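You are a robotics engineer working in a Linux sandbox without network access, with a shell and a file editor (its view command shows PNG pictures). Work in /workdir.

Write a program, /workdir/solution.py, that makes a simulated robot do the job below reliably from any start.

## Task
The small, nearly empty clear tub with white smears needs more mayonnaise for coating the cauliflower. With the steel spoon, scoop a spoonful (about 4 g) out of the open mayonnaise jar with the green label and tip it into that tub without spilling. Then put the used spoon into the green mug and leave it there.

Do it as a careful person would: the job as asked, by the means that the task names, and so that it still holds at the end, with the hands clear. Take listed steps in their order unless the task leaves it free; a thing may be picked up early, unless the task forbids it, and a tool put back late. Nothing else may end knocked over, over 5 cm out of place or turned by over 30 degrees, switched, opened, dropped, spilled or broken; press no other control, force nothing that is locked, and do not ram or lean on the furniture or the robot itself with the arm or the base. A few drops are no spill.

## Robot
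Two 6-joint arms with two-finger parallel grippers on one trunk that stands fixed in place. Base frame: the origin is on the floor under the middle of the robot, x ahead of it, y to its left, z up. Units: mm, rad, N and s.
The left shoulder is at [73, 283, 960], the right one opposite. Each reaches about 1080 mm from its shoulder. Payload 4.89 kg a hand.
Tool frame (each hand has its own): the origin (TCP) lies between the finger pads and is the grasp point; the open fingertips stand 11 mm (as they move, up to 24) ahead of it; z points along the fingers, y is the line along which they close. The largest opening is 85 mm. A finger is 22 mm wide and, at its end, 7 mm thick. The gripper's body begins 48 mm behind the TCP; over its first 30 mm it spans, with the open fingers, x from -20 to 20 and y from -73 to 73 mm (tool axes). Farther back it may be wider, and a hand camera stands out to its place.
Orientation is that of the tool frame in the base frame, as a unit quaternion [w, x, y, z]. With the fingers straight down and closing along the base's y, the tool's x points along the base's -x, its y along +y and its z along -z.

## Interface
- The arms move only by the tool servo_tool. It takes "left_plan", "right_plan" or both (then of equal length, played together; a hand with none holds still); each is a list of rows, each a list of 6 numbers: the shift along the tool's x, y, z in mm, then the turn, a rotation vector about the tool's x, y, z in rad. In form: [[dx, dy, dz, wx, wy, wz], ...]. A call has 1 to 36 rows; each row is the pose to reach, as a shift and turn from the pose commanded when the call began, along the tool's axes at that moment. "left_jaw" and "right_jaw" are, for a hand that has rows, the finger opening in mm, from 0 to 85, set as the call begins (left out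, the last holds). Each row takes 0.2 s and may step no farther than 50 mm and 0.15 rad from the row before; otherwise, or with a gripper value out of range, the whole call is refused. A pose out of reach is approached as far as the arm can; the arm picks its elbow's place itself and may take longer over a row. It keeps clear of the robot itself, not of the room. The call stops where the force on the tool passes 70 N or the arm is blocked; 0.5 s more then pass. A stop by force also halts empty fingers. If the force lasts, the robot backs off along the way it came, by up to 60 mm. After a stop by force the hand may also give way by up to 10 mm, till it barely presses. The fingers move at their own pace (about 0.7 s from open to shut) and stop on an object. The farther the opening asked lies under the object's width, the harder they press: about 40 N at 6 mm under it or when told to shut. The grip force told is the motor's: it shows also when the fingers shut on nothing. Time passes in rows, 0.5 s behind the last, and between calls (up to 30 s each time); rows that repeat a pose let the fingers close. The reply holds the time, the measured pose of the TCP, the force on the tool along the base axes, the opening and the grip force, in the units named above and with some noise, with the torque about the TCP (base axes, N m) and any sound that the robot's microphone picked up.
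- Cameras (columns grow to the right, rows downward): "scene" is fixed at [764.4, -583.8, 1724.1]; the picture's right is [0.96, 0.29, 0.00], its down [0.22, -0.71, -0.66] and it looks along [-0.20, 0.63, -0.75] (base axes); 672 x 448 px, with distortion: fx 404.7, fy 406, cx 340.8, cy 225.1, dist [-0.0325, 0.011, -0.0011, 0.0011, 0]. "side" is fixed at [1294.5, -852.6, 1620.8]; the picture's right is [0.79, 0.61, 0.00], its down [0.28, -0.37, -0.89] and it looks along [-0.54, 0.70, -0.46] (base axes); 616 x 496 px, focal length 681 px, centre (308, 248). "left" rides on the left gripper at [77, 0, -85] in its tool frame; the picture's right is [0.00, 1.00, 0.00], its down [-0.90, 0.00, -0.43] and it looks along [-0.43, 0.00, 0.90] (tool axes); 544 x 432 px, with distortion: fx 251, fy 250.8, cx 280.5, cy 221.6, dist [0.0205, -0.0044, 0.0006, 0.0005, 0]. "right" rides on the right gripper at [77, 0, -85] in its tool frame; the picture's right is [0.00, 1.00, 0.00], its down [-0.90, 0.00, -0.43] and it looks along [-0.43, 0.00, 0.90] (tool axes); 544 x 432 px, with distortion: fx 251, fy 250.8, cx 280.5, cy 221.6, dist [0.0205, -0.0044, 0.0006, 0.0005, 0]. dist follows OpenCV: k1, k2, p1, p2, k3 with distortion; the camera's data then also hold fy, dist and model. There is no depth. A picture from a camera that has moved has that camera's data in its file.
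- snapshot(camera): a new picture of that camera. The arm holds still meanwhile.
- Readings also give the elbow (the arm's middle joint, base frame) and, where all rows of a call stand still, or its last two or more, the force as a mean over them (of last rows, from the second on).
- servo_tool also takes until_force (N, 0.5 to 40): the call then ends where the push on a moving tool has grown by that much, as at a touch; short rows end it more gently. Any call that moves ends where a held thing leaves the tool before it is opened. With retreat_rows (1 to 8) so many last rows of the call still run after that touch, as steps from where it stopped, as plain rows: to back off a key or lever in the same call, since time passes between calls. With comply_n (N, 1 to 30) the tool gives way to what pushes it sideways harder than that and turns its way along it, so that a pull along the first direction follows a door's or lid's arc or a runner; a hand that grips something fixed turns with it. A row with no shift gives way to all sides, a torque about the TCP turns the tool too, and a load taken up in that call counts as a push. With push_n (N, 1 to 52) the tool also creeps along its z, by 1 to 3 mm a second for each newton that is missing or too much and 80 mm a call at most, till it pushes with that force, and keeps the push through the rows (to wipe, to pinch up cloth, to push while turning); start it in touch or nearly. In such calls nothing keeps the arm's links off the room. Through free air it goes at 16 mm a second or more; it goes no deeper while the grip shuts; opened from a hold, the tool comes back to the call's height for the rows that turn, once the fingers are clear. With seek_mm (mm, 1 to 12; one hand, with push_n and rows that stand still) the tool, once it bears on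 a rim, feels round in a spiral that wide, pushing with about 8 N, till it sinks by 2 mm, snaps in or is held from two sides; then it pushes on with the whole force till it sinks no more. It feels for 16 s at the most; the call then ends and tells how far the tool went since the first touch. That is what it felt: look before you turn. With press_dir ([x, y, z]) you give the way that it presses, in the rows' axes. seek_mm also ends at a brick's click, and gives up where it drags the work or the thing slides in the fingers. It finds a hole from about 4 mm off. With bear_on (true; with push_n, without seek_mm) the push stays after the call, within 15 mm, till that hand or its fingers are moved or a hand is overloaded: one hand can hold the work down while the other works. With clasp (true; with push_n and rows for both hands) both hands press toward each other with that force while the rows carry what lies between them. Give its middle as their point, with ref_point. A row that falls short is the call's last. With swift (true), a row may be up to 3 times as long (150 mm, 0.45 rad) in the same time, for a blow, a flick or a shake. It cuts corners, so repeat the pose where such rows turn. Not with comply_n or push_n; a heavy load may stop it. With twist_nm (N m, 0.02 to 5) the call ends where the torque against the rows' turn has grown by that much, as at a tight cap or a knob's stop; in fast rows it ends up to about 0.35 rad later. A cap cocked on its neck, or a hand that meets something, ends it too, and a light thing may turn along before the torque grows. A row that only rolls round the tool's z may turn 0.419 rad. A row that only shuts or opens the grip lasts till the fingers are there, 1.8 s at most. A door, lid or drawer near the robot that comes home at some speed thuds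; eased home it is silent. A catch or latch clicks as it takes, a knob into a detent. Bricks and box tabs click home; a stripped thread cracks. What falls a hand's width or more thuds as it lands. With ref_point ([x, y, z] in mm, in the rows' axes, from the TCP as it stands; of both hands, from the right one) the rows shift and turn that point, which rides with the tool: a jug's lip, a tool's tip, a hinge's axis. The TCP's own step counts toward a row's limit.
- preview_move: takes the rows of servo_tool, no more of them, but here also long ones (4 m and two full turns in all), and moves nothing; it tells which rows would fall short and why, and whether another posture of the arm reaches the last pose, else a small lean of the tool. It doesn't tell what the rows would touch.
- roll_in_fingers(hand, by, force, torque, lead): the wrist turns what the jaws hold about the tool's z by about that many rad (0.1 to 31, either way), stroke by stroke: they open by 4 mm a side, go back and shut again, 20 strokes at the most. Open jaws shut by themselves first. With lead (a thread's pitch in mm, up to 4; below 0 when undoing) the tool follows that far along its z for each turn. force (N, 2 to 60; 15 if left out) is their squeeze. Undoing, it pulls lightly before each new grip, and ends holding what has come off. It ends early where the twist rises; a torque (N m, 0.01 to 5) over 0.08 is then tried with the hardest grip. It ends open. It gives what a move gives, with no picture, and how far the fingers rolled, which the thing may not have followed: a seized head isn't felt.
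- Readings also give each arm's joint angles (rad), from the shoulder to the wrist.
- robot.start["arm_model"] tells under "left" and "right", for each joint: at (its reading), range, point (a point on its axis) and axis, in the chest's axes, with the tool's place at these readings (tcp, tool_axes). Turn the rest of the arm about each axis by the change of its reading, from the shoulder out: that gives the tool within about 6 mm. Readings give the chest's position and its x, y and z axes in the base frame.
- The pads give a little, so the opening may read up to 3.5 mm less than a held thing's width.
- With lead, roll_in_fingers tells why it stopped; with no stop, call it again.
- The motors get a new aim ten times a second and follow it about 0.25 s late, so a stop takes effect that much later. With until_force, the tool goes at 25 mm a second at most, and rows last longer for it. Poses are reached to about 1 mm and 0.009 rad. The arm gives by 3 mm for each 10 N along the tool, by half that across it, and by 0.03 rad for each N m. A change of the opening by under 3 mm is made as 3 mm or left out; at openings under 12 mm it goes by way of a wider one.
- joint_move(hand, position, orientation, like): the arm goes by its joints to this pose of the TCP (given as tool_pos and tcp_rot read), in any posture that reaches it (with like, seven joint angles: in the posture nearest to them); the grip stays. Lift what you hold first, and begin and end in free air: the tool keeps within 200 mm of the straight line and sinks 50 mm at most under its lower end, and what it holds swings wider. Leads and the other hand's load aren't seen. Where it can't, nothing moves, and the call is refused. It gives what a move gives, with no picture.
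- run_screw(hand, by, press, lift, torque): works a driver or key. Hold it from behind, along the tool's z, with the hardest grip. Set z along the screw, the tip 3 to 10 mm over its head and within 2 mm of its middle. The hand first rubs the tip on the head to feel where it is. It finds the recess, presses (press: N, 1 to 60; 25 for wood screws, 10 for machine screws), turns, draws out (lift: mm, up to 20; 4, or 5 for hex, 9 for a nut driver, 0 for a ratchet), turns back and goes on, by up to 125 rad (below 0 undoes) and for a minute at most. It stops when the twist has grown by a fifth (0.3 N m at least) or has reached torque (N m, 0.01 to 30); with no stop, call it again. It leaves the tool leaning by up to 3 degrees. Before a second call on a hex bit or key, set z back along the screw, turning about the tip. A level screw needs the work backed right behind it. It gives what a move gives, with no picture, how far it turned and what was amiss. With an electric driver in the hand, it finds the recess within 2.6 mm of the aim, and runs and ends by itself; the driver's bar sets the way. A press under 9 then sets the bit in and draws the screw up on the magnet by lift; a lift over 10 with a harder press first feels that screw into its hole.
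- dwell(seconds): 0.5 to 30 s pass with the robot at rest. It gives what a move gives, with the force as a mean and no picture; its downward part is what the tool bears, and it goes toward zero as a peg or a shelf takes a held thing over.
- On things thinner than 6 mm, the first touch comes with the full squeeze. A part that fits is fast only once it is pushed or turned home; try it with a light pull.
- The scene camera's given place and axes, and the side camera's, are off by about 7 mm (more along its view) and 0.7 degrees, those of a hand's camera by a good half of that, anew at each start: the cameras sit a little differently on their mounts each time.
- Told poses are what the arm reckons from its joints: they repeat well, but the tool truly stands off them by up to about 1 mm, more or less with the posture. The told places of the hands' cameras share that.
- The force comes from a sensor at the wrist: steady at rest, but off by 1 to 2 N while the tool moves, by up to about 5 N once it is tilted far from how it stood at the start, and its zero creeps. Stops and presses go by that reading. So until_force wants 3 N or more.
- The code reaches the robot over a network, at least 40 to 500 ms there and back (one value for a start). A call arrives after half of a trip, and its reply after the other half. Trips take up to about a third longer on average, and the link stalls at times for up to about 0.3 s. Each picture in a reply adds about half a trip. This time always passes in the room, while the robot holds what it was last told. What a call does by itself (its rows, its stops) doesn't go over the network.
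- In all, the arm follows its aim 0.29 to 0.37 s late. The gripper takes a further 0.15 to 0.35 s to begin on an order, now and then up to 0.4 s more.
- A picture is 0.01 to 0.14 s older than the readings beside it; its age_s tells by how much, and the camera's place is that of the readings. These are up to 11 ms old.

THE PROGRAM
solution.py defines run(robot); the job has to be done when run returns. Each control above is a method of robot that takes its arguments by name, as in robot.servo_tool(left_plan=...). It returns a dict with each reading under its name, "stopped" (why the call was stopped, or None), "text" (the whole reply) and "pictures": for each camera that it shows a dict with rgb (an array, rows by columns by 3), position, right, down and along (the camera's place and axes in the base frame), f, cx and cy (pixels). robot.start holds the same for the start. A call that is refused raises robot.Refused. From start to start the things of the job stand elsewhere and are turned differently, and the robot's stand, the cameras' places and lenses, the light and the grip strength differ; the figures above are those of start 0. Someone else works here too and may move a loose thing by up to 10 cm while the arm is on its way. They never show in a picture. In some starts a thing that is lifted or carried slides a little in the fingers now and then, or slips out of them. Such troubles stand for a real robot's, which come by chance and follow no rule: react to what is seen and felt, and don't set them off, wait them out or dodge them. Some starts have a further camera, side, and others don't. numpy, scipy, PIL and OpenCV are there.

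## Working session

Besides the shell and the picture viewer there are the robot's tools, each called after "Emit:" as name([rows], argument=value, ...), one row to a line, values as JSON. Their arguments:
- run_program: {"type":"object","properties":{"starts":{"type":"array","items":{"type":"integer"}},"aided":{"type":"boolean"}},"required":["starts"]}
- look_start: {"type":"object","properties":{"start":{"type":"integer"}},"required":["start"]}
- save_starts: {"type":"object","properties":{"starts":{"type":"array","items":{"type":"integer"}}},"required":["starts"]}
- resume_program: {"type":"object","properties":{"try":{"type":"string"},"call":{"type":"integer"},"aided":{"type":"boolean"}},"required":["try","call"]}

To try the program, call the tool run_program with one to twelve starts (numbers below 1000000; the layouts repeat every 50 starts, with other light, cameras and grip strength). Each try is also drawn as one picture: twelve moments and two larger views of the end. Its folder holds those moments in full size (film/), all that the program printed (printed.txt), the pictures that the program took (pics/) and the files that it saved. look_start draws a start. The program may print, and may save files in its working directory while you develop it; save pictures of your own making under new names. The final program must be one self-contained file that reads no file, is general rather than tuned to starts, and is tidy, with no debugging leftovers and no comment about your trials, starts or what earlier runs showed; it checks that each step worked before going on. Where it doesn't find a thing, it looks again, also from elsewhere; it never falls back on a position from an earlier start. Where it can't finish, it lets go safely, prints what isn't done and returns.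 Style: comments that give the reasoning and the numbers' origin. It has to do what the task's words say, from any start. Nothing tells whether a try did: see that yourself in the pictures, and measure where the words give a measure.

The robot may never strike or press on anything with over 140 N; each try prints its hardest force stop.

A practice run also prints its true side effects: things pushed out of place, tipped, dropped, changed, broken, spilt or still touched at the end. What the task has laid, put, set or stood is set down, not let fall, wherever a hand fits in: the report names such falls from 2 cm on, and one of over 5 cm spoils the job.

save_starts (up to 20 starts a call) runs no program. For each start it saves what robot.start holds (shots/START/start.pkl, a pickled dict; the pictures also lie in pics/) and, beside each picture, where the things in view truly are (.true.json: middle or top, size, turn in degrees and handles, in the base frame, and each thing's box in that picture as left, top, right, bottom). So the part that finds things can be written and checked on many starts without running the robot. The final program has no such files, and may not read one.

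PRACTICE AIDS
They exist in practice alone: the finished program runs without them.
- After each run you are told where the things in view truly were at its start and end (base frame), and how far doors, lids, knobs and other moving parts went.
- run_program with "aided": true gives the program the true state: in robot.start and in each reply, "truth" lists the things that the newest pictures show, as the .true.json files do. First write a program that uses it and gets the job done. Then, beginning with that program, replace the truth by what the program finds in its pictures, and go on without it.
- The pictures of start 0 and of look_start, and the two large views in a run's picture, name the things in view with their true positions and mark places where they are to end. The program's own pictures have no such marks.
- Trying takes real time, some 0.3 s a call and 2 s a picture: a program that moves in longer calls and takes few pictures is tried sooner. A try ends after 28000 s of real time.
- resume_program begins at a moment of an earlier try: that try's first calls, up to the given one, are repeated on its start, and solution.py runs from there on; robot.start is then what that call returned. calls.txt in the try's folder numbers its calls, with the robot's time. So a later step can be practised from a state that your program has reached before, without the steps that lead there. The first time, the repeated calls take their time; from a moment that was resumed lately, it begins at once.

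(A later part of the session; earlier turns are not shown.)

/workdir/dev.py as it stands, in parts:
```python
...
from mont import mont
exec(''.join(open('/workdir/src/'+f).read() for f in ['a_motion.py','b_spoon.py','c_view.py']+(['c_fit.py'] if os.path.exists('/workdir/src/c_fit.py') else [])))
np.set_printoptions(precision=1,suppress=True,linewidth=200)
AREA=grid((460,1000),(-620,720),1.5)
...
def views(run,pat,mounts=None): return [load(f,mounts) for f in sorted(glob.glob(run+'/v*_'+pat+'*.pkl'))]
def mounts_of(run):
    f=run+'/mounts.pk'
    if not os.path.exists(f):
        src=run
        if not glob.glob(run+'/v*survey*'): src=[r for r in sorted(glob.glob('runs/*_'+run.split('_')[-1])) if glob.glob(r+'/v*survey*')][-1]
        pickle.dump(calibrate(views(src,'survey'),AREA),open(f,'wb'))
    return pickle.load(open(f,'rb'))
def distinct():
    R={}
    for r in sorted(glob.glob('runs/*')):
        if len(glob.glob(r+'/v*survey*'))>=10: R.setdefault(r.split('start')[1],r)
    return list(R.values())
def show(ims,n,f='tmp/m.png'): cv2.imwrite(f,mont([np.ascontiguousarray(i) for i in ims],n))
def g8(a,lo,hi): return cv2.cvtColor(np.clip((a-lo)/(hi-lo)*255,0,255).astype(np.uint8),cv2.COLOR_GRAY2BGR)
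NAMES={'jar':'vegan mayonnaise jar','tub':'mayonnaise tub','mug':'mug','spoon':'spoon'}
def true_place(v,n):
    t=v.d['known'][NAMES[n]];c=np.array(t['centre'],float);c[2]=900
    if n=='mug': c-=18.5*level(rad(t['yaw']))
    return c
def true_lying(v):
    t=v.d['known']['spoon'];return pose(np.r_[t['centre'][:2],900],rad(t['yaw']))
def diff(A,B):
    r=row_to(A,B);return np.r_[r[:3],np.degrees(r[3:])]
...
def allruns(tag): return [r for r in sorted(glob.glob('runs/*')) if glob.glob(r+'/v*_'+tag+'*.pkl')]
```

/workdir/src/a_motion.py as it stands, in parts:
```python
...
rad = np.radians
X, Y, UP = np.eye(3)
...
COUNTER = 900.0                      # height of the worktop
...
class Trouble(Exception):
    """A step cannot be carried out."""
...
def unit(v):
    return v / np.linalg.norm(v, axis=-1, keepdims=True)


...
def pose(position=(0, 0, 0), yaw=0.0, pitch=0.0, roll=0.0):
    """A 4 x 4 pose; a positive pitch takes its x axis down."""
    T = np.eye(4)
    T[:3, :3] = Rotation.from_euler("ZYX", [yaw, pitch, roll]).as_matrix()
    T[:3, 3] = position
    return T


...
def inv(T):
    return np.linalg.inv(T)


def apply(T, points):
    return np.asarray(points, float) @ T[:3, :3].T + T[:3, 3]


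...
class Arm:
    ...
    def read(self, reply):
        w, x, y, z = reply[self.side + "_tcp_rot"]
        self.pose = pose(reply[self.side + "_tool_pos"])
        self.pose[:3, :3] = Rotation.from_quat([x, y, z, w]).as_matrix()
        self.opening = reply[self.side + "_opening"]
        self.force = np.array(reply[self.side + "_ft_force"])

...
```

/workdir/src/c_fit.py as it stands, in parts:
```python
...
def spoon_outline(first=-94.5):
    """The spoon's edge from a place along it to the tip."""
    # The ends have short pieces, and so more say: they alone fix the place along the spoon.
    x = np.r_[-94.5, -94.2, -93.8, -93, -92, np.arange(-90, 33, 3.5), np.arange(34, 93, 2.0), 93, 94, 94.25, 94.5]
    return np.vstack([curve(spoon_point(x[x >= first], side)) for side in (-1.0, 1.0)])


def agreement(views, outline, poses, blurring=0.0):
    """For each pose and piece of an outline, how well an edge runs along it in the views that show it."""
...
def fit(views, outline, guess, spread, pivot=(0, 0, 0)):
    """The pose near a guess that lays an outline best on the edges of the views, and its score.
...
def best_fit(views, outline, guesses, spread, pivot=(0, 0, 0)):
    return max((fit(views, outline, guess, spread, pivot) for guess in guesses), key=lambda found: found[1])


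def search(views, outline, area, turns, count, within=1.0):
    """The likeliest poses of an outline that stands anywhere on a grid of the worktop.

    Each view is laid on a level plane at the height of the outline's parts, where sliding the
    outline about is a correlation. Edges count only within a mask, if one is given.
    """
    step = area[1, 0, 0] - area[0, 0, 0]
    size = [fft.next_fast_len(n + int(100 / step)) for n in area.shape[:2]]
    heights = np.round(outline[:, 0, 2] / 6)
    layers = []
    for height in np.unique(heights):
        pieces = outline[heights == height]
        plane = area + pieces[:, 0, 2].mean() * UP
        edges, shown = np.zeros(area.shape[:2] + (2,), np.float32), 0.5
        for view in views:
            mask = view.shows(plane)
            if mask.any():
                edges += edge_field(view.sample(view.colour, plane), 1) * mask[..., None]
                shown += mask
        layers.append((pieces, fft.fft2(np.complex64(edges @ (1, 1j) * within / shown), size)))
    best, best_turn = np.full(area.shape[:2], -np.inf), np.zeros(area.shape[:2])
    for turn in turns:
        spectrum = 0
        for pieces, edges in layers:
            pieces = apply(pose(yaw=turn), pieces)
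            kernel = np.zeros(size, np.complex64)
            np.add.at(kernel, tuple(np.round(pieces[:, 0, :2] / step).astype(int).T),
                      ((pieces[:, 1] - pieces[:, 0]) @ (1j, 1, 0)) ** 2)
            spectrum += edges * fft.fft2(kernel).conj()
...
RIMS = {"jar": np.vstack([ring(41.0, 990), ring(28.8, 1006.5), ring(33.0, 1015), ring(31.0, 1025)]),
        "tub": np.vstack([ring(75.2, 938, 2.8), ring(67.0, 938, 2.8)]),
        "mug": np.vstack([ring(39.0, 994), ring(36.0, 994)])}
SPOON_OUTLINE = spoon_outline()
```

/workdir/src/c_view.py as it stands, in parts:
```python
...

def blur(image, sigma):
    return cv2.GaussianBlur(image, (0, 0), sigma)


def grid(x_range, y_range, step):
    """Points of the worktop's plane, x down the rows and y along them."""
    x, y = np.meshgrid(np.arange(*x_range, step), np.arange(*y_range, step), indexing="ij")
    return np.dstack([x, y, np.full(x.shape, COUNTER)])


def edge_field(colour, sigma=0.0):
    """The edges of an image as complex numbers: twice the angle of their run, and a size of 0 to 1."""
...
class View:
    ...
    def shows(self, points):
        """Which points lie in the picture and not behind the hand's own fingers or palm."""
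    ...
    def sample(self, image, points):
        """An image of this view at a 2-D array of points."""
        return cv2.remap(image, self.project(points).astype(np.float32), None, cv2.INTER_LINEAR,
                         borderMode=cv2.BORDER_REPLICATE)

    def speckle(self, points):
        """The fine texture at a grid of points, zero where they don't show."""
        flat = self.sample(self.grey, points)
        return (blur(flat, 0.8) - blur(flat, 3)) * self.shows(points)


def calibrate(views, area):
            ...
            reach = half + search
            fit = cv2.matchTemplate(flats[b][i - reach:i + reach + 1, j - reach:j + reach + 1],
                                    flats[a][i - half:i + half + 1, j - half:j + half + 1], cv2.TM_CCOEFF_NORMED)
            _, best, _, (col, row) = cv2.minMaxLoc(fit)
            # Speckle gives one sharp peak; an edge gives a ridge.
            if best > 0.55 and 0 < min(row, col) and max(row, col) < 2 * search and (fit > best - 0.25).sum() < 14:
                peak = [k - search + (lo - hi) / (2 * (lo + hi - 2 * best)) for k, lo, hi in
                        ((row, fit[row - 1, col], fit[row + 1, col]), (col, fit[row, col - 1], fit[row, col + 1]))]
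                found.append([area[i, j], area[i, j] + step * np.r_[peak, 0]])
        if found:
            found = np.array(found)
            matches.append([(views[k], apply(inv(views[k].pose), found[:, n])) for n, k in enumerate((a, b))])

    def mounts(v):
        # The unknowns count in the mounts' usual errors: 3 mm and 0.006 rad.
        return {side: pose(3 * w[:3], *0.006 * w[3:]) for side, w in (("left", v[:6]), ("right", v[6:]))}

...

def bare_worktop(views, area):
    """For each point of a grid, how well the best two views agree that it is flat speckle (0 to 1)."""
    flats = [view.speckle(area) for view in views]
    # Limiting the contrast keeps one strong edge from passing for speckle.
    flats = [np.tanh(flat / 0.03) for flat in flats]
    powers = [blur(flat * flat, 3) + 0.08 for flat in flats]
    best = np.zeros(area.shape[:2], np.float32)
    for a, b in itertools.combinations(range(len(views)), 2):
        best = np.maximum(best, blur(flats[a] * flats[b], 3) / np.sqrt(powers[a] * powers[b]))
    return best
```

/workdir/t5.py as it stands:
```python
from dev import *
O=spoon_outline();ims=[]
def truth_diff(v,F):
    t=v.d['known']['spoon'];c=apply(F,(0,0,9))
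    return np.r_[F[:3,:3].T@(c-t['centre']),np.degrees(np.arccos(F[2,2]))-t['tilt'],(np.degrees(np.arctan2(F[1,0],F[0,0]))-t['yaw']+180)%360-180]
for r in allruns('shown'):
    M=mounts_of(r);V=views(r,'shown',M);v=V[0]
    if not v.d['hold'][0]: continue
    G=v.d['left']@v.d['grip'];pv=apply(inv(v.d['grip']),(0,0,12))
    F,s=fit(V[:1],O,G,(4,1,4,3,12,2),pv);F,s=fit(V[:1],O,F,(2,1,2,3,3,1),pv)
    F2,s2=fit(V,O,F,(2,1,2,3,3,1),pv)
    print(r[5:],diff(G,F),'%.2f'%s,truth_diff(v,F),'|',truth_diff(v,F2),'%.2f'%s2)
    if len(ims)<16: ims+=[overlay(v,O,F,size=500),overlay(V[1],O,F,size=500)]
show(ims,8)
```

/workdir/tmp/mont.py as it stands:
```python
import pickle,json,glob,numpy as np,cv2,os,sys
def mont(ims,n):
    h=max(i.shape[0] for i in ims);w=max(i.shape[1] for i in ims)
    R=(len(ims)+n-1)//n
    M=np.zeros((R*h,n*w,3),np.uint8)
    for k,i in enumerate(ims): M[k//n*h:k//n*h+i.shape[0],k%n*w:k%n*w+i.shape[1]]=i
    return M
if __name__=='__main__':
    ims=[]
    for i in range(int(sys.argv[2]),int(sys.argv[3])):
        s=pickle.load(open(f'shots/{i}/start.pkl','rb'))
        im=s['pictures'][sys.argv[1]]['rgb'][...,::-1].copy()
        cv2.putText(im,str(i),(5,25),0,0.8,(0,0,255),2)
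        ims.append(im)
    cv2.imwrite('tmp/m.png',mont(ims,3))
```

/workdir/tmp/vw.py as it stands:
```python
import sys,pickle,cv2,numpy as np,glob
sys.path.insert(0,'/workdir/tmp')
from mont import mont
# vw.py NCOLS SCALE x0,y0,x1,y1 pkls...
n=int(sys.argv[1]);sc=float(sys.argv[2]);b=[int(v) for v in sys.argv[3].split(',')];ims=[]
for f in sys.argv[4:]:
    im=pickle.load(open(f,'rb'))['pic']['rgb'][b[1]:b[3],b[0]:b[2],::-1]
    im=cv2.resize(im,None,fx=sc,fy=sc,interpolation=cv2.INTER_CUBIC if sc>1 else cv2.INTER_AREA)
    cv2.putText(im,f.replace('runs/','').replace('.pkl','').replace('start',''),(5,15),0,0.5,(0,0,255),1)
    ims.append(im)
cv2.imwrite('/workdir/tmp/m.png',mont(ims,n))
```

```bash
cd /workdir; python3 - <<'E'
s=open('src/c_fit.py').read()
old=s[s.index("        plane = area + pieces[:, 0, 2].mean() * UP"):s.index("    best, best_turn =")]
s=s.replace(old,'''        edges = level_edges(views, area + pieces[:, 0, 2].mean() * UP)
        layers.append((pieces, fft.fft2(np.complex64(edges * within), size)))
''')
open('src/c_fit.py','w').write(s)
s=open('src/c_view.py').read()
s=s[:s.index("def bare_worktop")]+'''def level_edges(views, plane):
    """The mean of the views' edge fields on a level grid."""
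    edges, shown = np.zeros(plane.shape[:2] + (2,), np.float32), 0.5
    for view in views:
        mask = view.shows(plane)
        if mask.any():
            edges += edge_field(view.sample(view.colour, plane), 1) * mask[..., None]
            shown += mask
    return edges @ (1, 1j) / shown


def disc(diameter):
    return cv2.getStructuringElement(cv2.MORPH_ELLIPSE, (int(diameter / STEP) | 1,) * 2)


def bare_worktop(views, area):
    """Which points of a grid are bare granite: two views agree on the speckle there, and no edge runs by."""
    # Limiting the contrast keeps one strong edge from passing for speckle.
    flats = [np.tanh(view.speckle(area) / 0.03) for view in views]
    powers = [blur(flat * flat, 3) + 0.08 for flat in flats]
    best = np.zeros(area.shape[:2], np.float32)
    for a, b in itertools.combinations(range(len(views)), 2):
        best = np.maximum(best, blur(flats[a] * flats[b], 3) / np.sqrt(powers[a] * powers[b]))
    lines = np.abs(ndimage.gaussian_filter(level_edges(views, area), 2))
    patches, count = ndimage.label(cv2.morphologyEx(np.uint8((blur(best, 1.5) > 0.6) & (lines < 0.36)), cv2.MORPH_OPEN, disc(25)))
    if not count:
        raise Trouble("the worktop is not in view")
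    sizes = np.bincount(patches.ravel())
    return np.uint8((patches > 0) & (sizes[patches] > 0.15 * sizes[1:].max()))
'''
s=s.replace('''def grid(x_range, y_range, step):
    """Points of the worktop's plane, x down the rows and y along them."""
    x, y = np.meshgrid(np.arange(*x_range, step), np.arange(*y_range, step), indexing="ij")''','''def grid(x_range, y_range, step=STEP):
    """Points of the worktop's plane, x down the rows and y along them."""
    x, y = np.meshgrid(np.arange(*x_range, step), np.arange(*y_range, step), indexing="ij")''')
s=s.replace('''def blur(image''','''STEP = 1.5    # mm between the points of a map: about a pixel of the survey's pictures


def blur(image''')
s=s.replace("    step = area[1, 0, 0] - area[0, 0, 0]\n","").replace("area[i, j] + step *","area[i, j] + STEP *")
open('src/c_view.py','w').write(s)
s=open('src/c_fit.py').read()
s=s.replace("    step = area[1, 0, 0] - area[0, 0, 0]\n","").replace("/ step","/ STEP")
open('src/c_fit.py','w').write(s)
E
cat > t6.py <<'E'
from dev import *
ims=[]
for r in distinct():
    M=mounts_of(r);V=views(r,'survey',M);g=bare_worktop(V,AREA);t=time.time()
    W=np.uint8(ndimage.binary_fill_holes(cv2.morphologyEx(g,cv2.MORPH_CLOSE,disc(90))))
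    T0=true_lying(V[-1])
    P=search(V,SPOON_OUTLINE,AREA,rad(np.arange(0,360,4)),3,W);t=time.time()-t
    o=[]
    for T in P:
        F,s=fit(V,SPOON_OUTLINE,T,(3,3,0,0,0,2));o.append('%s %.2f'%(diff(T0,F)[[0,1,5]].round(),s))
    print(r[5:],'   %.1fs'%t,' | '.join(o))
    im=g8(np.abs(ndimage.gaussian_filter(level_edges(V,AREA),2)),0,.6);im[...,0]=g*200;im[...,2]=np.maximum(im[...,2],W*90);ims.append(cv2.resize(im,None,fx=.6,fy=.6))
show(ims,3)
E
python3 t6.py
```

```text
013_start1    6.4s [ 3. -0.  1.] 0.40 | [   9. -212. -115.] 0.35 | [-18.   1.   3.] 0.27
013_start2    5.0s [ 0.  0. -0.] 0.40 | [367. 375.  16.] 0.40 | [340. 364.   7.] 0.36
013_start3    6.0s [ 0. -0.  0.] 0.36 | [-133. -142.   80.] 0.38 | [-184.  625.  -77.] 0.33
013_start4    5.7s [-1. -0.  0.] 0.42 | [ 765.  502. -147.] 0.37 | [396. 348.  10.] 0.35
013_start5    6.2s [0. 1. 0.] 0.41 | [-140. -275.  -88.] 0.33 | [-146.  495.   76.] 0.38
013_start6    7.3s [ 1. -0. -0.] 0.40 | [-133.  -81.   91.] 0.35 | [-345.  679.  -62.] 0.40
013_start7    6.9s [ 1. -1. -0.] 0.44 | [-20.  -0.   1.] 0.28 | [-588. -168.  159.] 0.38
013_start8    5.3s [ 0. -0. -0.] 0.43 | [ -17. -290.  -45.] 0.35 | [-536.  274.  117.] 0.38
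016_start10    6.2s [ 1.  0. -0.] 0.41 | [669. 150. -21.] 0.42 | [942. 117. -12.] 0.42
016_start11    6.1s [ 2. -2. -0.] 0.41 | [-563.  112.  143.] 0.31 | [-605.  130.  144.] 0.37
016_start9    4.3s [ 0. -1.  0.] 0.46 | [-381. -196.  164.] 0.42 | [-21.   1.   3.] 0.31
```

View /workdir/tmp/m.png

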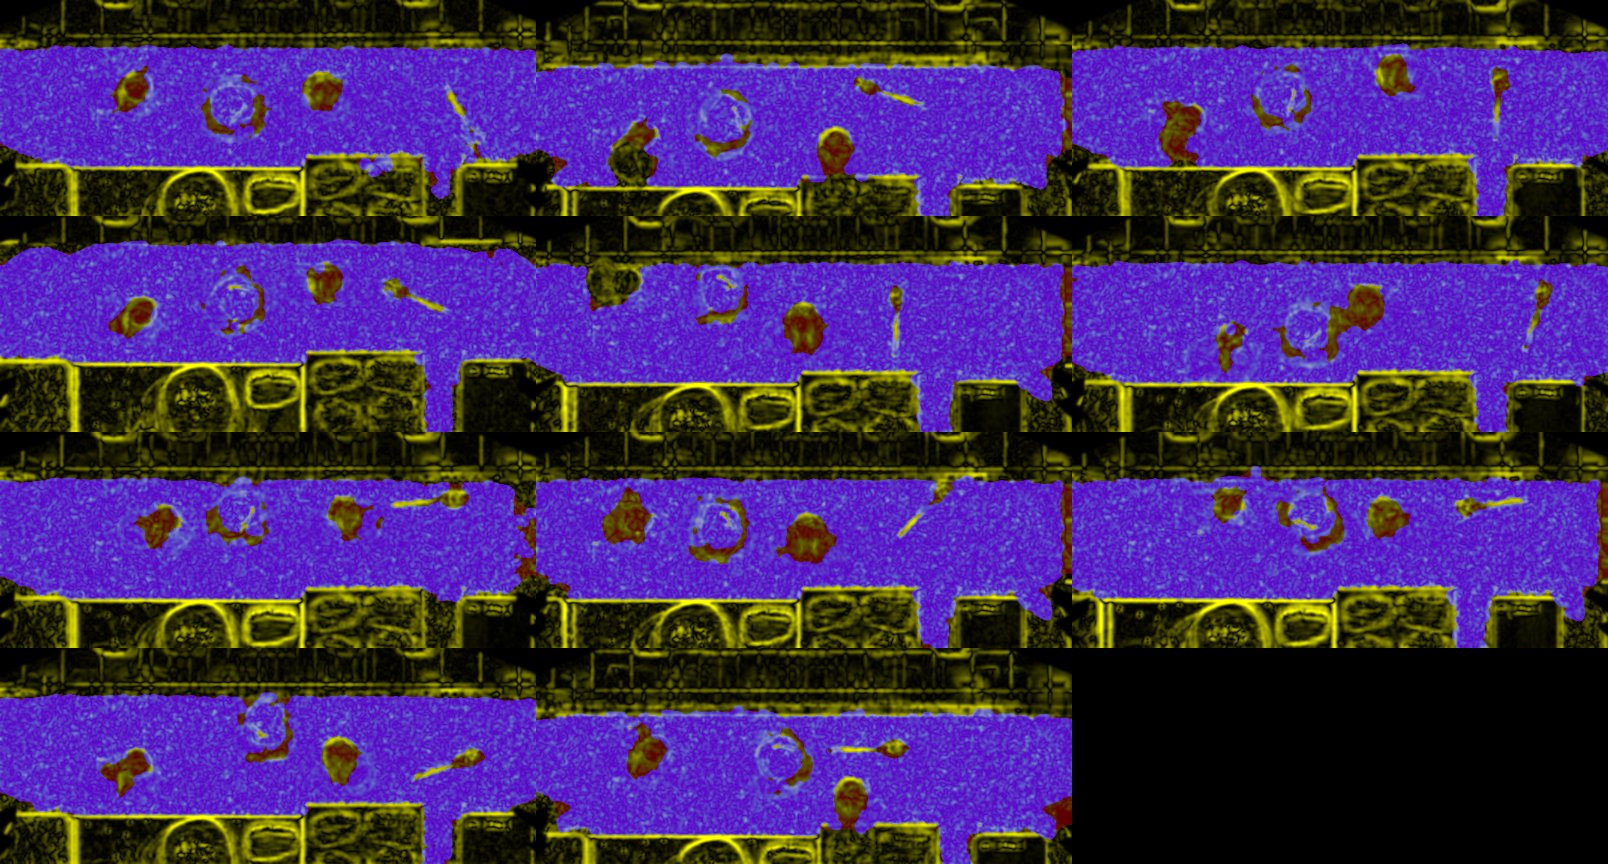

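```bash
cd /workdir; cat > t9.py <<'E'
from dev import *
from t5 import truth_diff
E
sed -i 's/^for r in allruns(.shown.):/for r in (allruns("shown") if __name__=="__main__" else []):/; s/^show(ims,8)/if ims: show(ims,8)/' t5.py
cat >> t9.py <<'E'
ims=[];O=spoon_outline(-45)
G=grid((25,100),(-25,25),0.25);G[...,2]=10
for r in ['runs/021_start11']+allruns('loaded'):
    M=mounts_of(r)
    for v in views(r,'load',M):
        if v.side!='left' or not v.d['hold'][1]: continue
        S=v.d['right']@v.d['grip']
        F,s=fit([v],O,S,(3,2,0.7,1.5,1,3),(-60,0,2))
        print(v.f[5:],diff(S,F),'%.2f'%s,truth_diff(v,F))
        im=np.ascontiguousarray(v.sample(v.rgb,apply(F,G))[...,::-1]);cv2.putText(im,v.f[5:].replace('start','')[:22],(2,12),0,.4,(0,0,255));ims.append(im)
show(ims,8)
E
python3 t9.py
```

```text
021_start11/v02_load00_0_8_left.pkl [ 1.3 -3.2  1.4 -1.6 -0.6 -0.2] 0.59 [ 1.1 -2.4  1.6  1.7  0. ]
021_start11/v03_load01_0_2_left.pkl [ 1.7 -2.2  1.8  1.  -1.2 -0.4] 0.53 [ 0.8 -1.2  2.1  0.9 -0.5]
021_start11/v04_load02_0_14_left.pkl [ 2.5 -2.7  1.3  0.4 -1.2 -0.7] 0.54 [ 1.6 -1.6  1.6  0.8 -0.5]
021_start11/v05_load03_0_8_left.pkl [ 2.4 -3.8  1.  -1.1 -0.4 -0.4] 0.53 [ 1.6 -2.7  0.7  1.7  0.6]
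021_start11/v06_load04_-3_8_left.pkl [ 2.4 -3.6  1.2 -2.  -0.2 -0.4] 0.54 [ 1.4 -2.7  0.7  1.9 -0.2]
021_start11/v07_load05_3_8_left.pkl [ 2.6 -3.3  1.2 -1.1 -0.4 -0.5] 0.54 [ 1.5 -2.4  0.5  1.5  0.2]
021_start11/v08_load06_-3_2_left.pkl [ 2.4 -2.9  1.5 -0.4 -0.8 -1. ] 0.53 [ 1.2 -2.4  1.2  1.2  0.1]
021_start11/v09_load07_3_14_left.pkl [ 2.8 -3.   1.5 -0.2 -1.2 -0.8] 0.53 [ 1.  -2.5  0.8  1.1 -0.5]
021_start11/v10_load08_0_8_left.pkl [ 2.5 -2.9  2.4  0.8 -1.8 -0.9] 0.53 [ 0.2 -2.   1.8  0.6  0. ]
021_start11/v11_load09_0_8_left.pkl [ 2.1 -2.9  1.5 -0.3 -1.1 -1. ] 0.58 [ 0.5 -1.9  1.4  1.2  0.4]
013_start1/v28_loaded_left.pkl [ 1.  -4.5  0.2  0.6  0.   2. ] 0.40 [ 1.2  0.2 -0.4  0.3 -0.2]
013_start2/v28_loaded_left.pkl [ 0.4 -1.2 -0.2  1.4  0.3 -0.5] 0.53 [ 0.8  0.2 -0.6  0.7 -0.7]
013_start4/v28_loaded_left.pkl [ 2.   0.8  0.9  1.6 -0.9  0.5] 0.51 [ 1.6  0.7  0.4 -0.4  0.4]
013_start5/v26_loaded_left.pkl [ 1.  -1.1  1.   1.3 -0.9  0.3] 0.50 [ 0.2 -1.2  0.1 -0.7  0.6]
013_start6/v26_loaded_left.pkl [ 0.7  0.1  0.9  0.  -0.7 -0.4] 0.48 [ 0.6 -0.3 -0.  -0.4 -0.2]
013_start7/v26_loaded_left.pkl [ 0.3 -2.1 -0.  -1.3  0.   0.2] 0.41 [ 0.8 -1.3  0.5  0.3 -0.3]
013_start8/v28_loaded_left.pkl [ 0.2  0.2  0.6  0.1 -0.3 -0.6] 0.52 [ 0.9  0.1 -0.   0.2 -0.7]
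016_start1/v26_loaded_left.pkl [ 1.4 -2.9  0.1  1.  -0.1  1.4] 0.46 [ 1.3 -0.5  0.8  0.9 -0.6]
016_start10/v26_loaded_left.pkl [ 1.9 -1.1  0.9  0.5 -0.4  0.6] 0.45 [ 2.5 -0.8 -0.3  0.9  0.5]
016_start8/v28_loaded_left.pkl [-0.1 -1.4 -0.4  1.3  0.3  0.4] 0.49 [ 0.7 -0.6 -0.3  0.3 -0.3]
016_start9/v28_loaded_left.pkl [ 0.5 -1.   0.1 -0.  -0.1 -0.3] 0.54 [ 1.  -1.4 -0.5  1.7  0.3]
018_start11/v28_loaded_left.pkl [ 1.2 -2.6  0.8 -0.6 -0.1 -1.2] 0.51 [ 0.6 -0.9  1.2  1.2 -1. ]
018_start3/v26_loaded_left.pkl [ 0.9 -0.7  0.6 -0.  -0.5 -0.8] 0.50 [ 0.8 -0.1  0.  -0.6 -0.6]
018_start8/v26_loaded_left.pkl [ 0.1 -3.5 -0.7 -1.2  0.8  0.1] 0.52 [-0.6 -2.1 -0.6  2.2  0.7]
018_start9/v26_loaded_left.pkl [-0.1 -2.1 -0.5 -0.9  0.6 -0. ] 0.56 [-0.2 -0.2 -0.2  1.7 -1.7]
```

View /workdir/tmp/m.png

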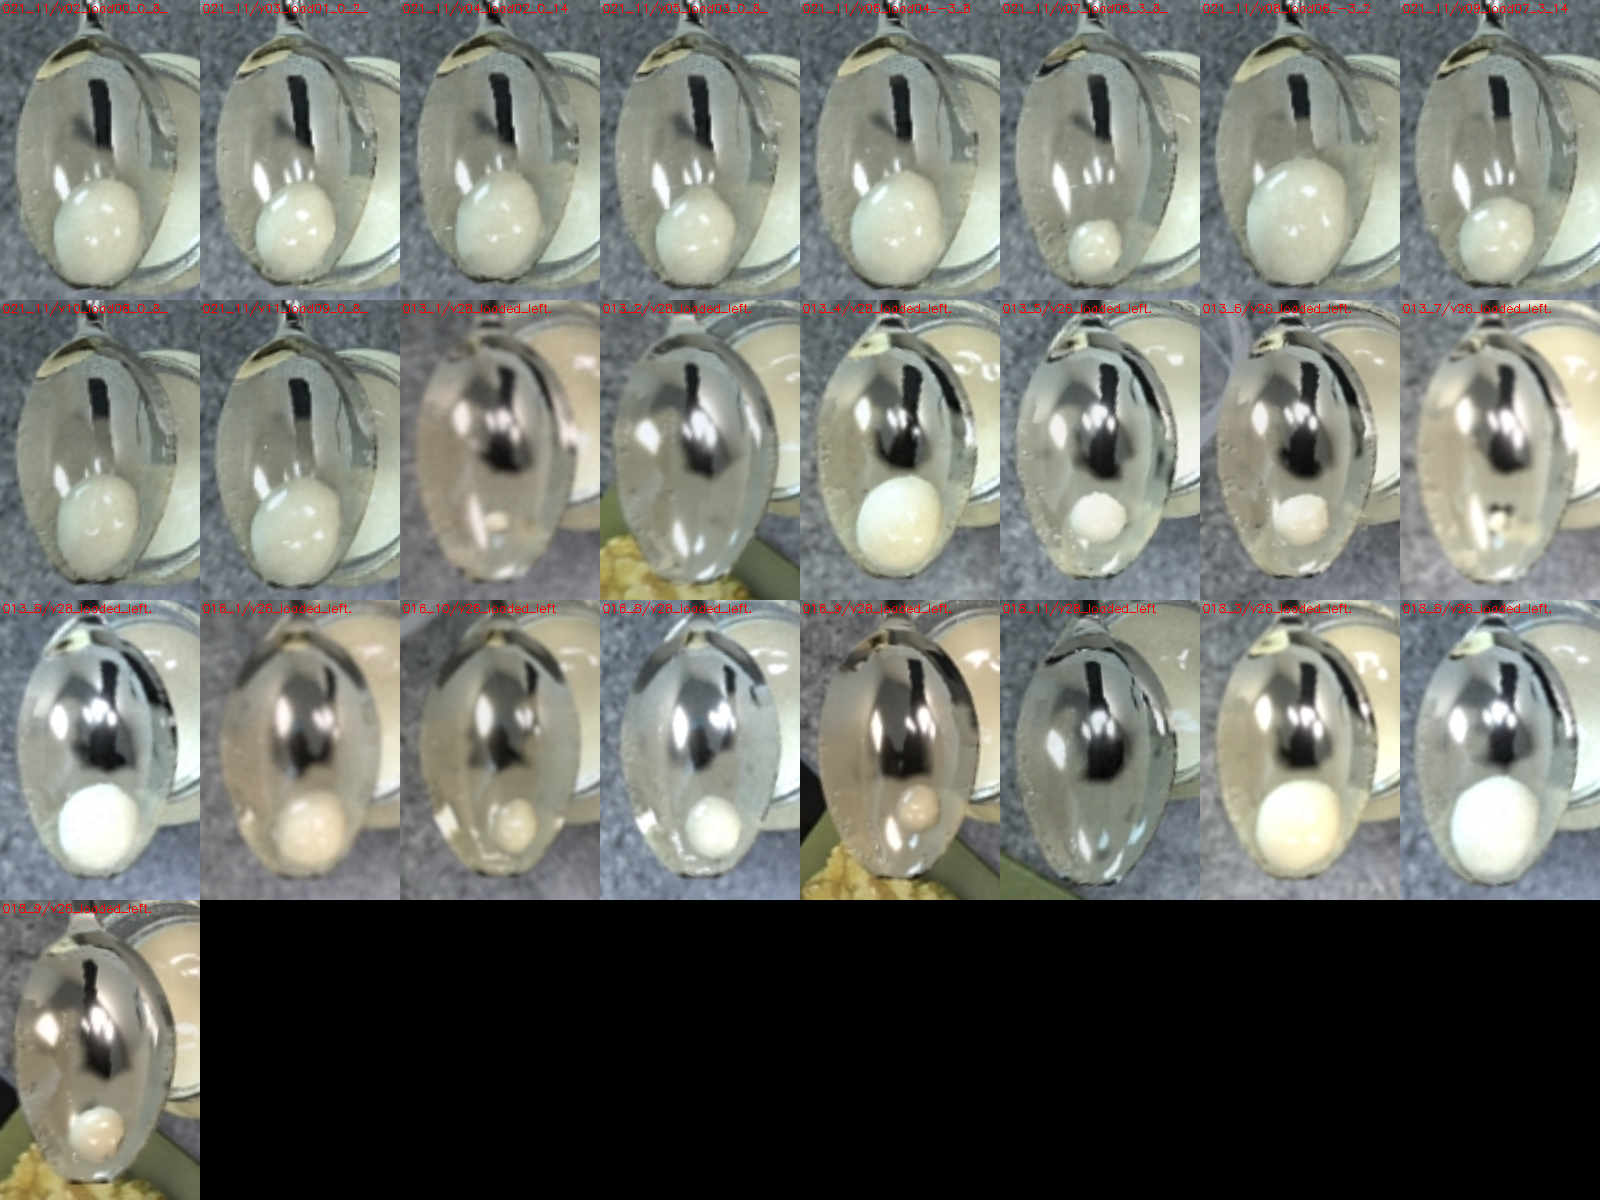

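```bash
cd /workdir; cat >> src/c_fit.py <<'E'


# --------------------------------------------------------------------------- the dollop

def oval(image, middles, radii):
    """Among ovals in an image, the one most plainly lighter than what is round it.

    middles and radii are in pixels. Gives its middle, its two radii and a score up to 1.
    """
    slopes = np.dstack([cv2.Sobel(blur(image, 1.2), -1, dx, 1 - dx, scale=1 / 8) for dx in (0, 1)])
    turn = np.linspace(0, 2 * np.pi, 40, endpoint=False)
    out = np.c_[np.cos(turn), np.sin(turn)]
    best = (None, None, -1.0)
    for size in radii:
        points = np.float32(middles[:, None] + out * size)
        inward = -(cv2.remap(slopes, np.ascontiguousarray(points[..., ::-1]), None, cv2.INTER_LINEAR) * unit(out / size)).sum(axis=2)
        # Any clear step counts alike, so that a glint cannot outweigh a whole faint edge.
        scores = (inward / (np.abs(inward) + 0.01)).mean(axis=1) * (1 - 1.5 / size.min())
        if scores.max() > best[2]:
            best = (middles[scores.argmax()], size, scores.max())
    return best


def dollop_on(view, spoon):
    """Length and width of the dollop in the spoon's bowl, and how plainly it shows."""
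    step = 0.4
    points = grid((45, 102), (-24, 24), step) + (12 - COUNTER) * UP
    middles = (grid((66, 88), (-6, 6), step)[..., :2] - points[0, 0, :2]).reshape(-1, 2) / step
    radii = [np.array([half * longer, half]) / step for half in np.arange(4.5, 15, 0.25) for longer in (1, 1.08, 1.16, 1.24)]
    middle, size, score = oval(view.sample(view.grey, apply(spoon, points)), middles, radii)
    return 2 * step * size, score, middle * step + points[0, 0, :2]
E
cat > t9.py <<'E'
from dev import *
ims=[];O=spoon_outline(-45)
G=grid((45,102),(-25,25),0.25);G[...,2]=12
for r in ['runs/021_start11','runs/019_start11']+allruns('loaded'):
    M=mounts_of(r)
    for v in views(r,'load',M)+views(r,'emptied',M)[:1]*(r[5:8]=='013'):
        if v.side!='left' or not v.d['hold'][1]: continue
        S=v.d['right']@v.d['grip']
        F,s=fit([v],O,S,(3,2,0.7,1.5,1,3),(-60,0,2));t=time.time()
        size,sc,m=dollop_on(v,F);t=time.time()-t
        im=np.ascontiguousarray(v.sample(v.rgb,apply(F,G))[...,::-1]);cv2.putText(im,v.f[5:].replace('start','')[:22],(2,12),0,.4,(0,0,255))
        cv2.putText(im,'%.1fx%.1f s%.2f'%(*size,sc),(2,28),0,.5,(0,255,255))
        for a in np.arange(0,6.28,.3): cv2.circle(im,(int((m[1]+25+size[1]/2*np.sin(a))*4),int((m[0]-45+size[0]/2*np.cos(a))*4)),1,(0,0,255),-1)
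        ims.append(im)
print(t)
show(ims,9)
E
python3 t9.py
```

```text
0.4355313777923584
```

View /workdir/tmp/m.png

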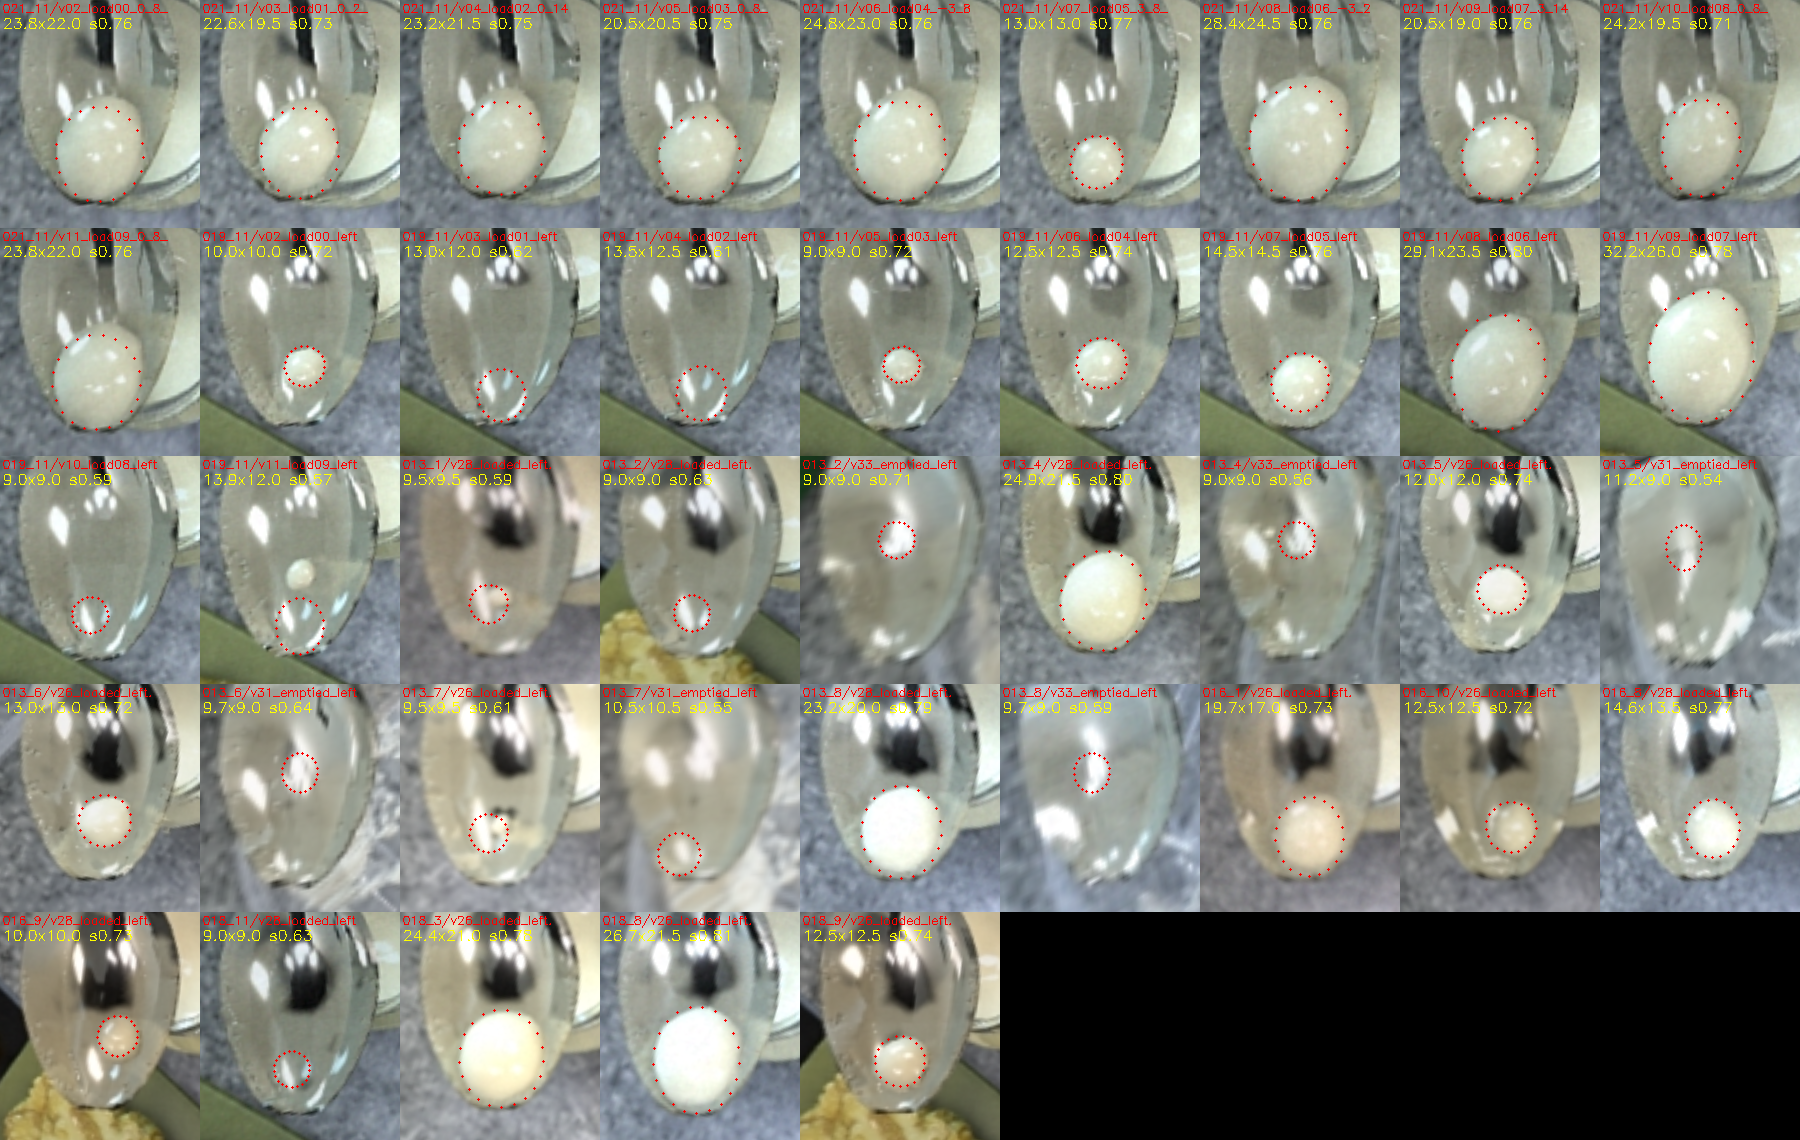

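```bash
cd /workdir; cat > t10.py <<'E'
from dev import *
from t5 import truth_diff
O=SPOON_OUTLINE;H=O[O[:,0,0]<0]
for r in allruns('shown'):
    M=mounts_of(r);V=views(r,'shown',M);v=V[0]
    if not v.d['hold'][0]: continue
    G=v.d['left']@v.d['grip'];pv=apply(inv(v.d['grip']),(0,0,12));t=time.time()
    F,s=best_fit(V,O,[G@pose(pv,0,rad(p))@pose(-pv) for p in (-12,0,12,24)],(3,1.5,3,8,5,1.5),pv)
    F,s=fit(V,O,F,(1.5,1,1.5,3,1.5,1),pv)
    print(r[5:],'%.1fs'%(time.time()-t),diff(G,F),'%.2f'%s,truth_diff(v,F),'L %.2f R %.2f Rhandle %.2f'%tuple(agreement(a,b,F[None]).sum() for a,b in ((V[:1],O),(V[1:],O),(V[1:],H))))
for r in allruns('mugdone'):
    M=mounts_of(r);o=[]
    for n in ('tub','mug'):
      for v in views(r,n+'_',M):
        c=true_place(v,n);y=rad(v.d['known'][NAMES[n]]['yaw'])*(n=='tub')
        F,s=fit([v],RIMS[n],pose(c,y),(3,3,0,0,0,3*(n=='tub')));_,s0=fit([v],RIMS[n],pose(c+(25,15,0),y),(3,3,0,0,0,3*(n=='tub')))
        o.append('%s %s %.2f/%.2f'%(n,(F[:3,3]-c)[:2].round(),s,s0))
    print(r[5:],*o)
E
python3 t10.py; python3 tmp/vw.py 3 1 0,0,544,432 runs/013_start8/v3[0-8]*.pkl
```

```text
013_start1 1.6s [  0.9  -4.3  -0.7 -13.1   0.6  -2.3] 0.41 [ 1.5 -1.2 -1.  -0.4  0.3] L 0.46 R 0.38 Rhandle 0.41
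013_start2 1.5s [ 1.2  0.3 -0.7  1.7 -0.7  0.2] 0.43 [ 1.3  0.1 -0.7 -0.7  0.3] L 0.54 R 0.37 Rhandle 0.38
013_start3 1.5s [ -5.6  -1.8 -11.5  -5.3  26.7   0.8] 0.49 [ 1.1 -1.1 -1.3  0.2  0.1] L 0.52 R 0.48 Rhandle 0.58
013_start4 1.5s [  0.3  -3.7  -1.2 -13.6   0.5  -2.4] 0.44 [ 2.  -0.  -1.2 -0.9 -0.1] L 0.53 R 0.39 Rhandle 0.44
013_start5 1.6s [ 0.4  0.  -1.2  0.6 -0.7  0.5] 0.45 [ 1.2 -0.7 -0.7 -0.4 -0.4] L 0.52 R 0.41 Rhandle 0.43
013_start6 1.7s [ 0.2 -1.1 -1.2 -0.8 -0.4  0.1] 0.39 [ 0.4 -0.7 -0.8 -0.6  0.7] L 0.43 R 0.36 Rhandle 0.31
013_start7 1.7s [ 0.2  0.4 -0.5  1.2 -0.5 -0.9] 0.45 [-0.2 -0.1 -0.4 -0.5 -0.9] L 0.48 R 0.43 Rhandle 0.43
013_start8 1.8s [-0.1  3.3  0.2 12.8  0.6  0.9] 0.39 [-0.2  0.6  0.2 -0.2 -0.8] L 0.62 R 0.26 Rhandle 0.26
016_start1 1.7s [ 0.7  1.2 -0.6  1.4 -0.3 -1.7] 0.42 [ 0.7  1.2 -0.9 -0.2 -1.1] L 0.46 R 0.40 Rhandle 0.38
016_start10 1.7s [-3.4  0.5 -8.5  0.6 14.5 -0.6] 0.40 [ 1.7  0.4 -0.9 -0.3 -0.3] L 0.51 R 0.34 Rhandle 0.41
016_start11 1.7s [-4.2  0.1 -5.4  5.4 16.4 -0.4] 0.45 [-0.2 -1.2  0.1 -1.2 -0.6] L 0.46 R 0.44 Rhandle 0.57
016_start2 1.7s [-4.1  2.4 -6.9  8.3 14.2 -1. ] 0.46 [ 0.2  0.9  0.3 -0.7 -1.3] L 0.44 R 0.47 Rhandle 0.49
016_start8 1.7s [-0.1  0.6 -0.   1.8 -0.7  0.2] 0.40 [-0.5  0.4  0.1 -0.5 -0.3] L 0.40 R 0.41 Rhandle 0.31
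016_start9 1.7s [  0.1  -3.3  -1.4 -13.9   0.6  -0.9] 0.45 [ 0.5  0.3 -1.8  1.1  0.7] L 0.63 R 0.35 Rhandle 0.42
018_start11 1.7s [-1.4 -3.1  1.   1.1 -0.6  1.5] 0.46 [-0.7 -3.1  0.5 -0.5  1.8] L 0.56 R 0.41 Rhandle 0.52
018_start3 1.7s [ 0.4  0.  -1.1  0.7 -0.9  0.6] 0.37 [ 0.2 -0.8 -1.3 -0.6  0.7] L 0.55 R 0.28 Rhandle 0.40
018_start8 1.8s [-0.4  1.3  0.4  1.  -0.8 -1.4] 0.39 [ 0.1  1.7  0.5 -0.8 -1.4] L 0.43 R 0.37 Rhandle 0.45
018_start9 1.8s [-0.4  0.5 -4.2  0.9  1.1 -0.1] 0.37 [-0.3  0.1 -1.6 -0.7 -0.2] L 0.58 R 0.27 Rhandle 0.33
013_start2 tub [ 1. -2.] 0.51/0.09 tub [ 0. -1.] 0.52/0.33 mug [-0. -1.] 0.71/0.02 mug [-1. -1.] 0.64/0.44
013_start4 tub [-1.  1.] 0.54/0.52 tub [-1.  0.] 0.51/0.19 mug [0. 1.] 0.62/0.07 mug [-0.  0.] 0.56/-0.01
013_start5 tub [0. 0.] 0.53/0.16 tub [ 1. -0.] 0.49/0.37 mug [ 0. -0.] 0.62/0.02 mug [ 0. -1.] 0.59/0.22
013_start6 tub [-1. -1.] 0.52/0.41 tub [-1. -0.] 0.48/0.26 mug [-1.  1.] 0.68/0.09 mug [-2.  1.] 0.62/0.09
013_start7 tub [-2. -1.] 0.46/0.14 tub [-2.  0.] 0.44/0.13 mug [-1. -0.] 0.68/0.04 mug [-1.  0.] 0.61/0.10
013_start8 tub [2. 1.] 0.48/0.14 tub [2. 1.] 0.46/0.21 mug [1. 0.] 0.69/0.04 mug [ 1. -0.] 0.61/-0.02
016_start1 tub [-2.  1.] 0.47/0.21 tub [-1.  2.] 0.47/0.33 mug [-1.  1.] 0.69/0.02 mug [-1.  1.] 0.61/0.01
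016_start10 tub [ 0. -1.] 0.53/0.20 tub [-1. -2.] 0.48/0.16 mug [-1.  0.] 0.66/0.07 mug [-1. -0.] 0.61/0.02
016_start8 tub [3. 1.] 0.50/0.16 tub [2. 0.] 0.50/0.33 mug [1. 0.] 0.61/0.04 mug [ 0. -0.] 0.65/0.08
016_start9 tub [-1. -1.] 0.57/0.43 tub [-2. -1.] 0.55/0.15 mug [-1. -0.] 0.69/0.01 mug [-1. -0.] 0.64/0.02
018_start11 tub [2. 1.] 0.51/0.21 tub [1. 2.] 0.43/0.14 mug [ 1. -0.] 0.71/0.07 mug [-0. -1.] 0.64/0.12
018_start3 tub [ 1. -1.] 0.50/0.32 tub [ 1. -1.] 0.44/0.17 mug [ 0. -1.] 0.69/0.02 mug [-0. -1.] 0.62/0.06
018_start8 tub [3. 1.] 0.47/0.25 tub [2. 1.] 0.42/0.30 mug [1. 0.] 0.70/0.07 mug [ 0. -0.] 0.61/0.01
018_start9 tub [-1. -1.] 0.55/0.19 tub [-1. -1.] 0.50/0.15 mug [-1. -1.] 0.70/0.04 mug [-1. -1.] 0.62/-0.00
```

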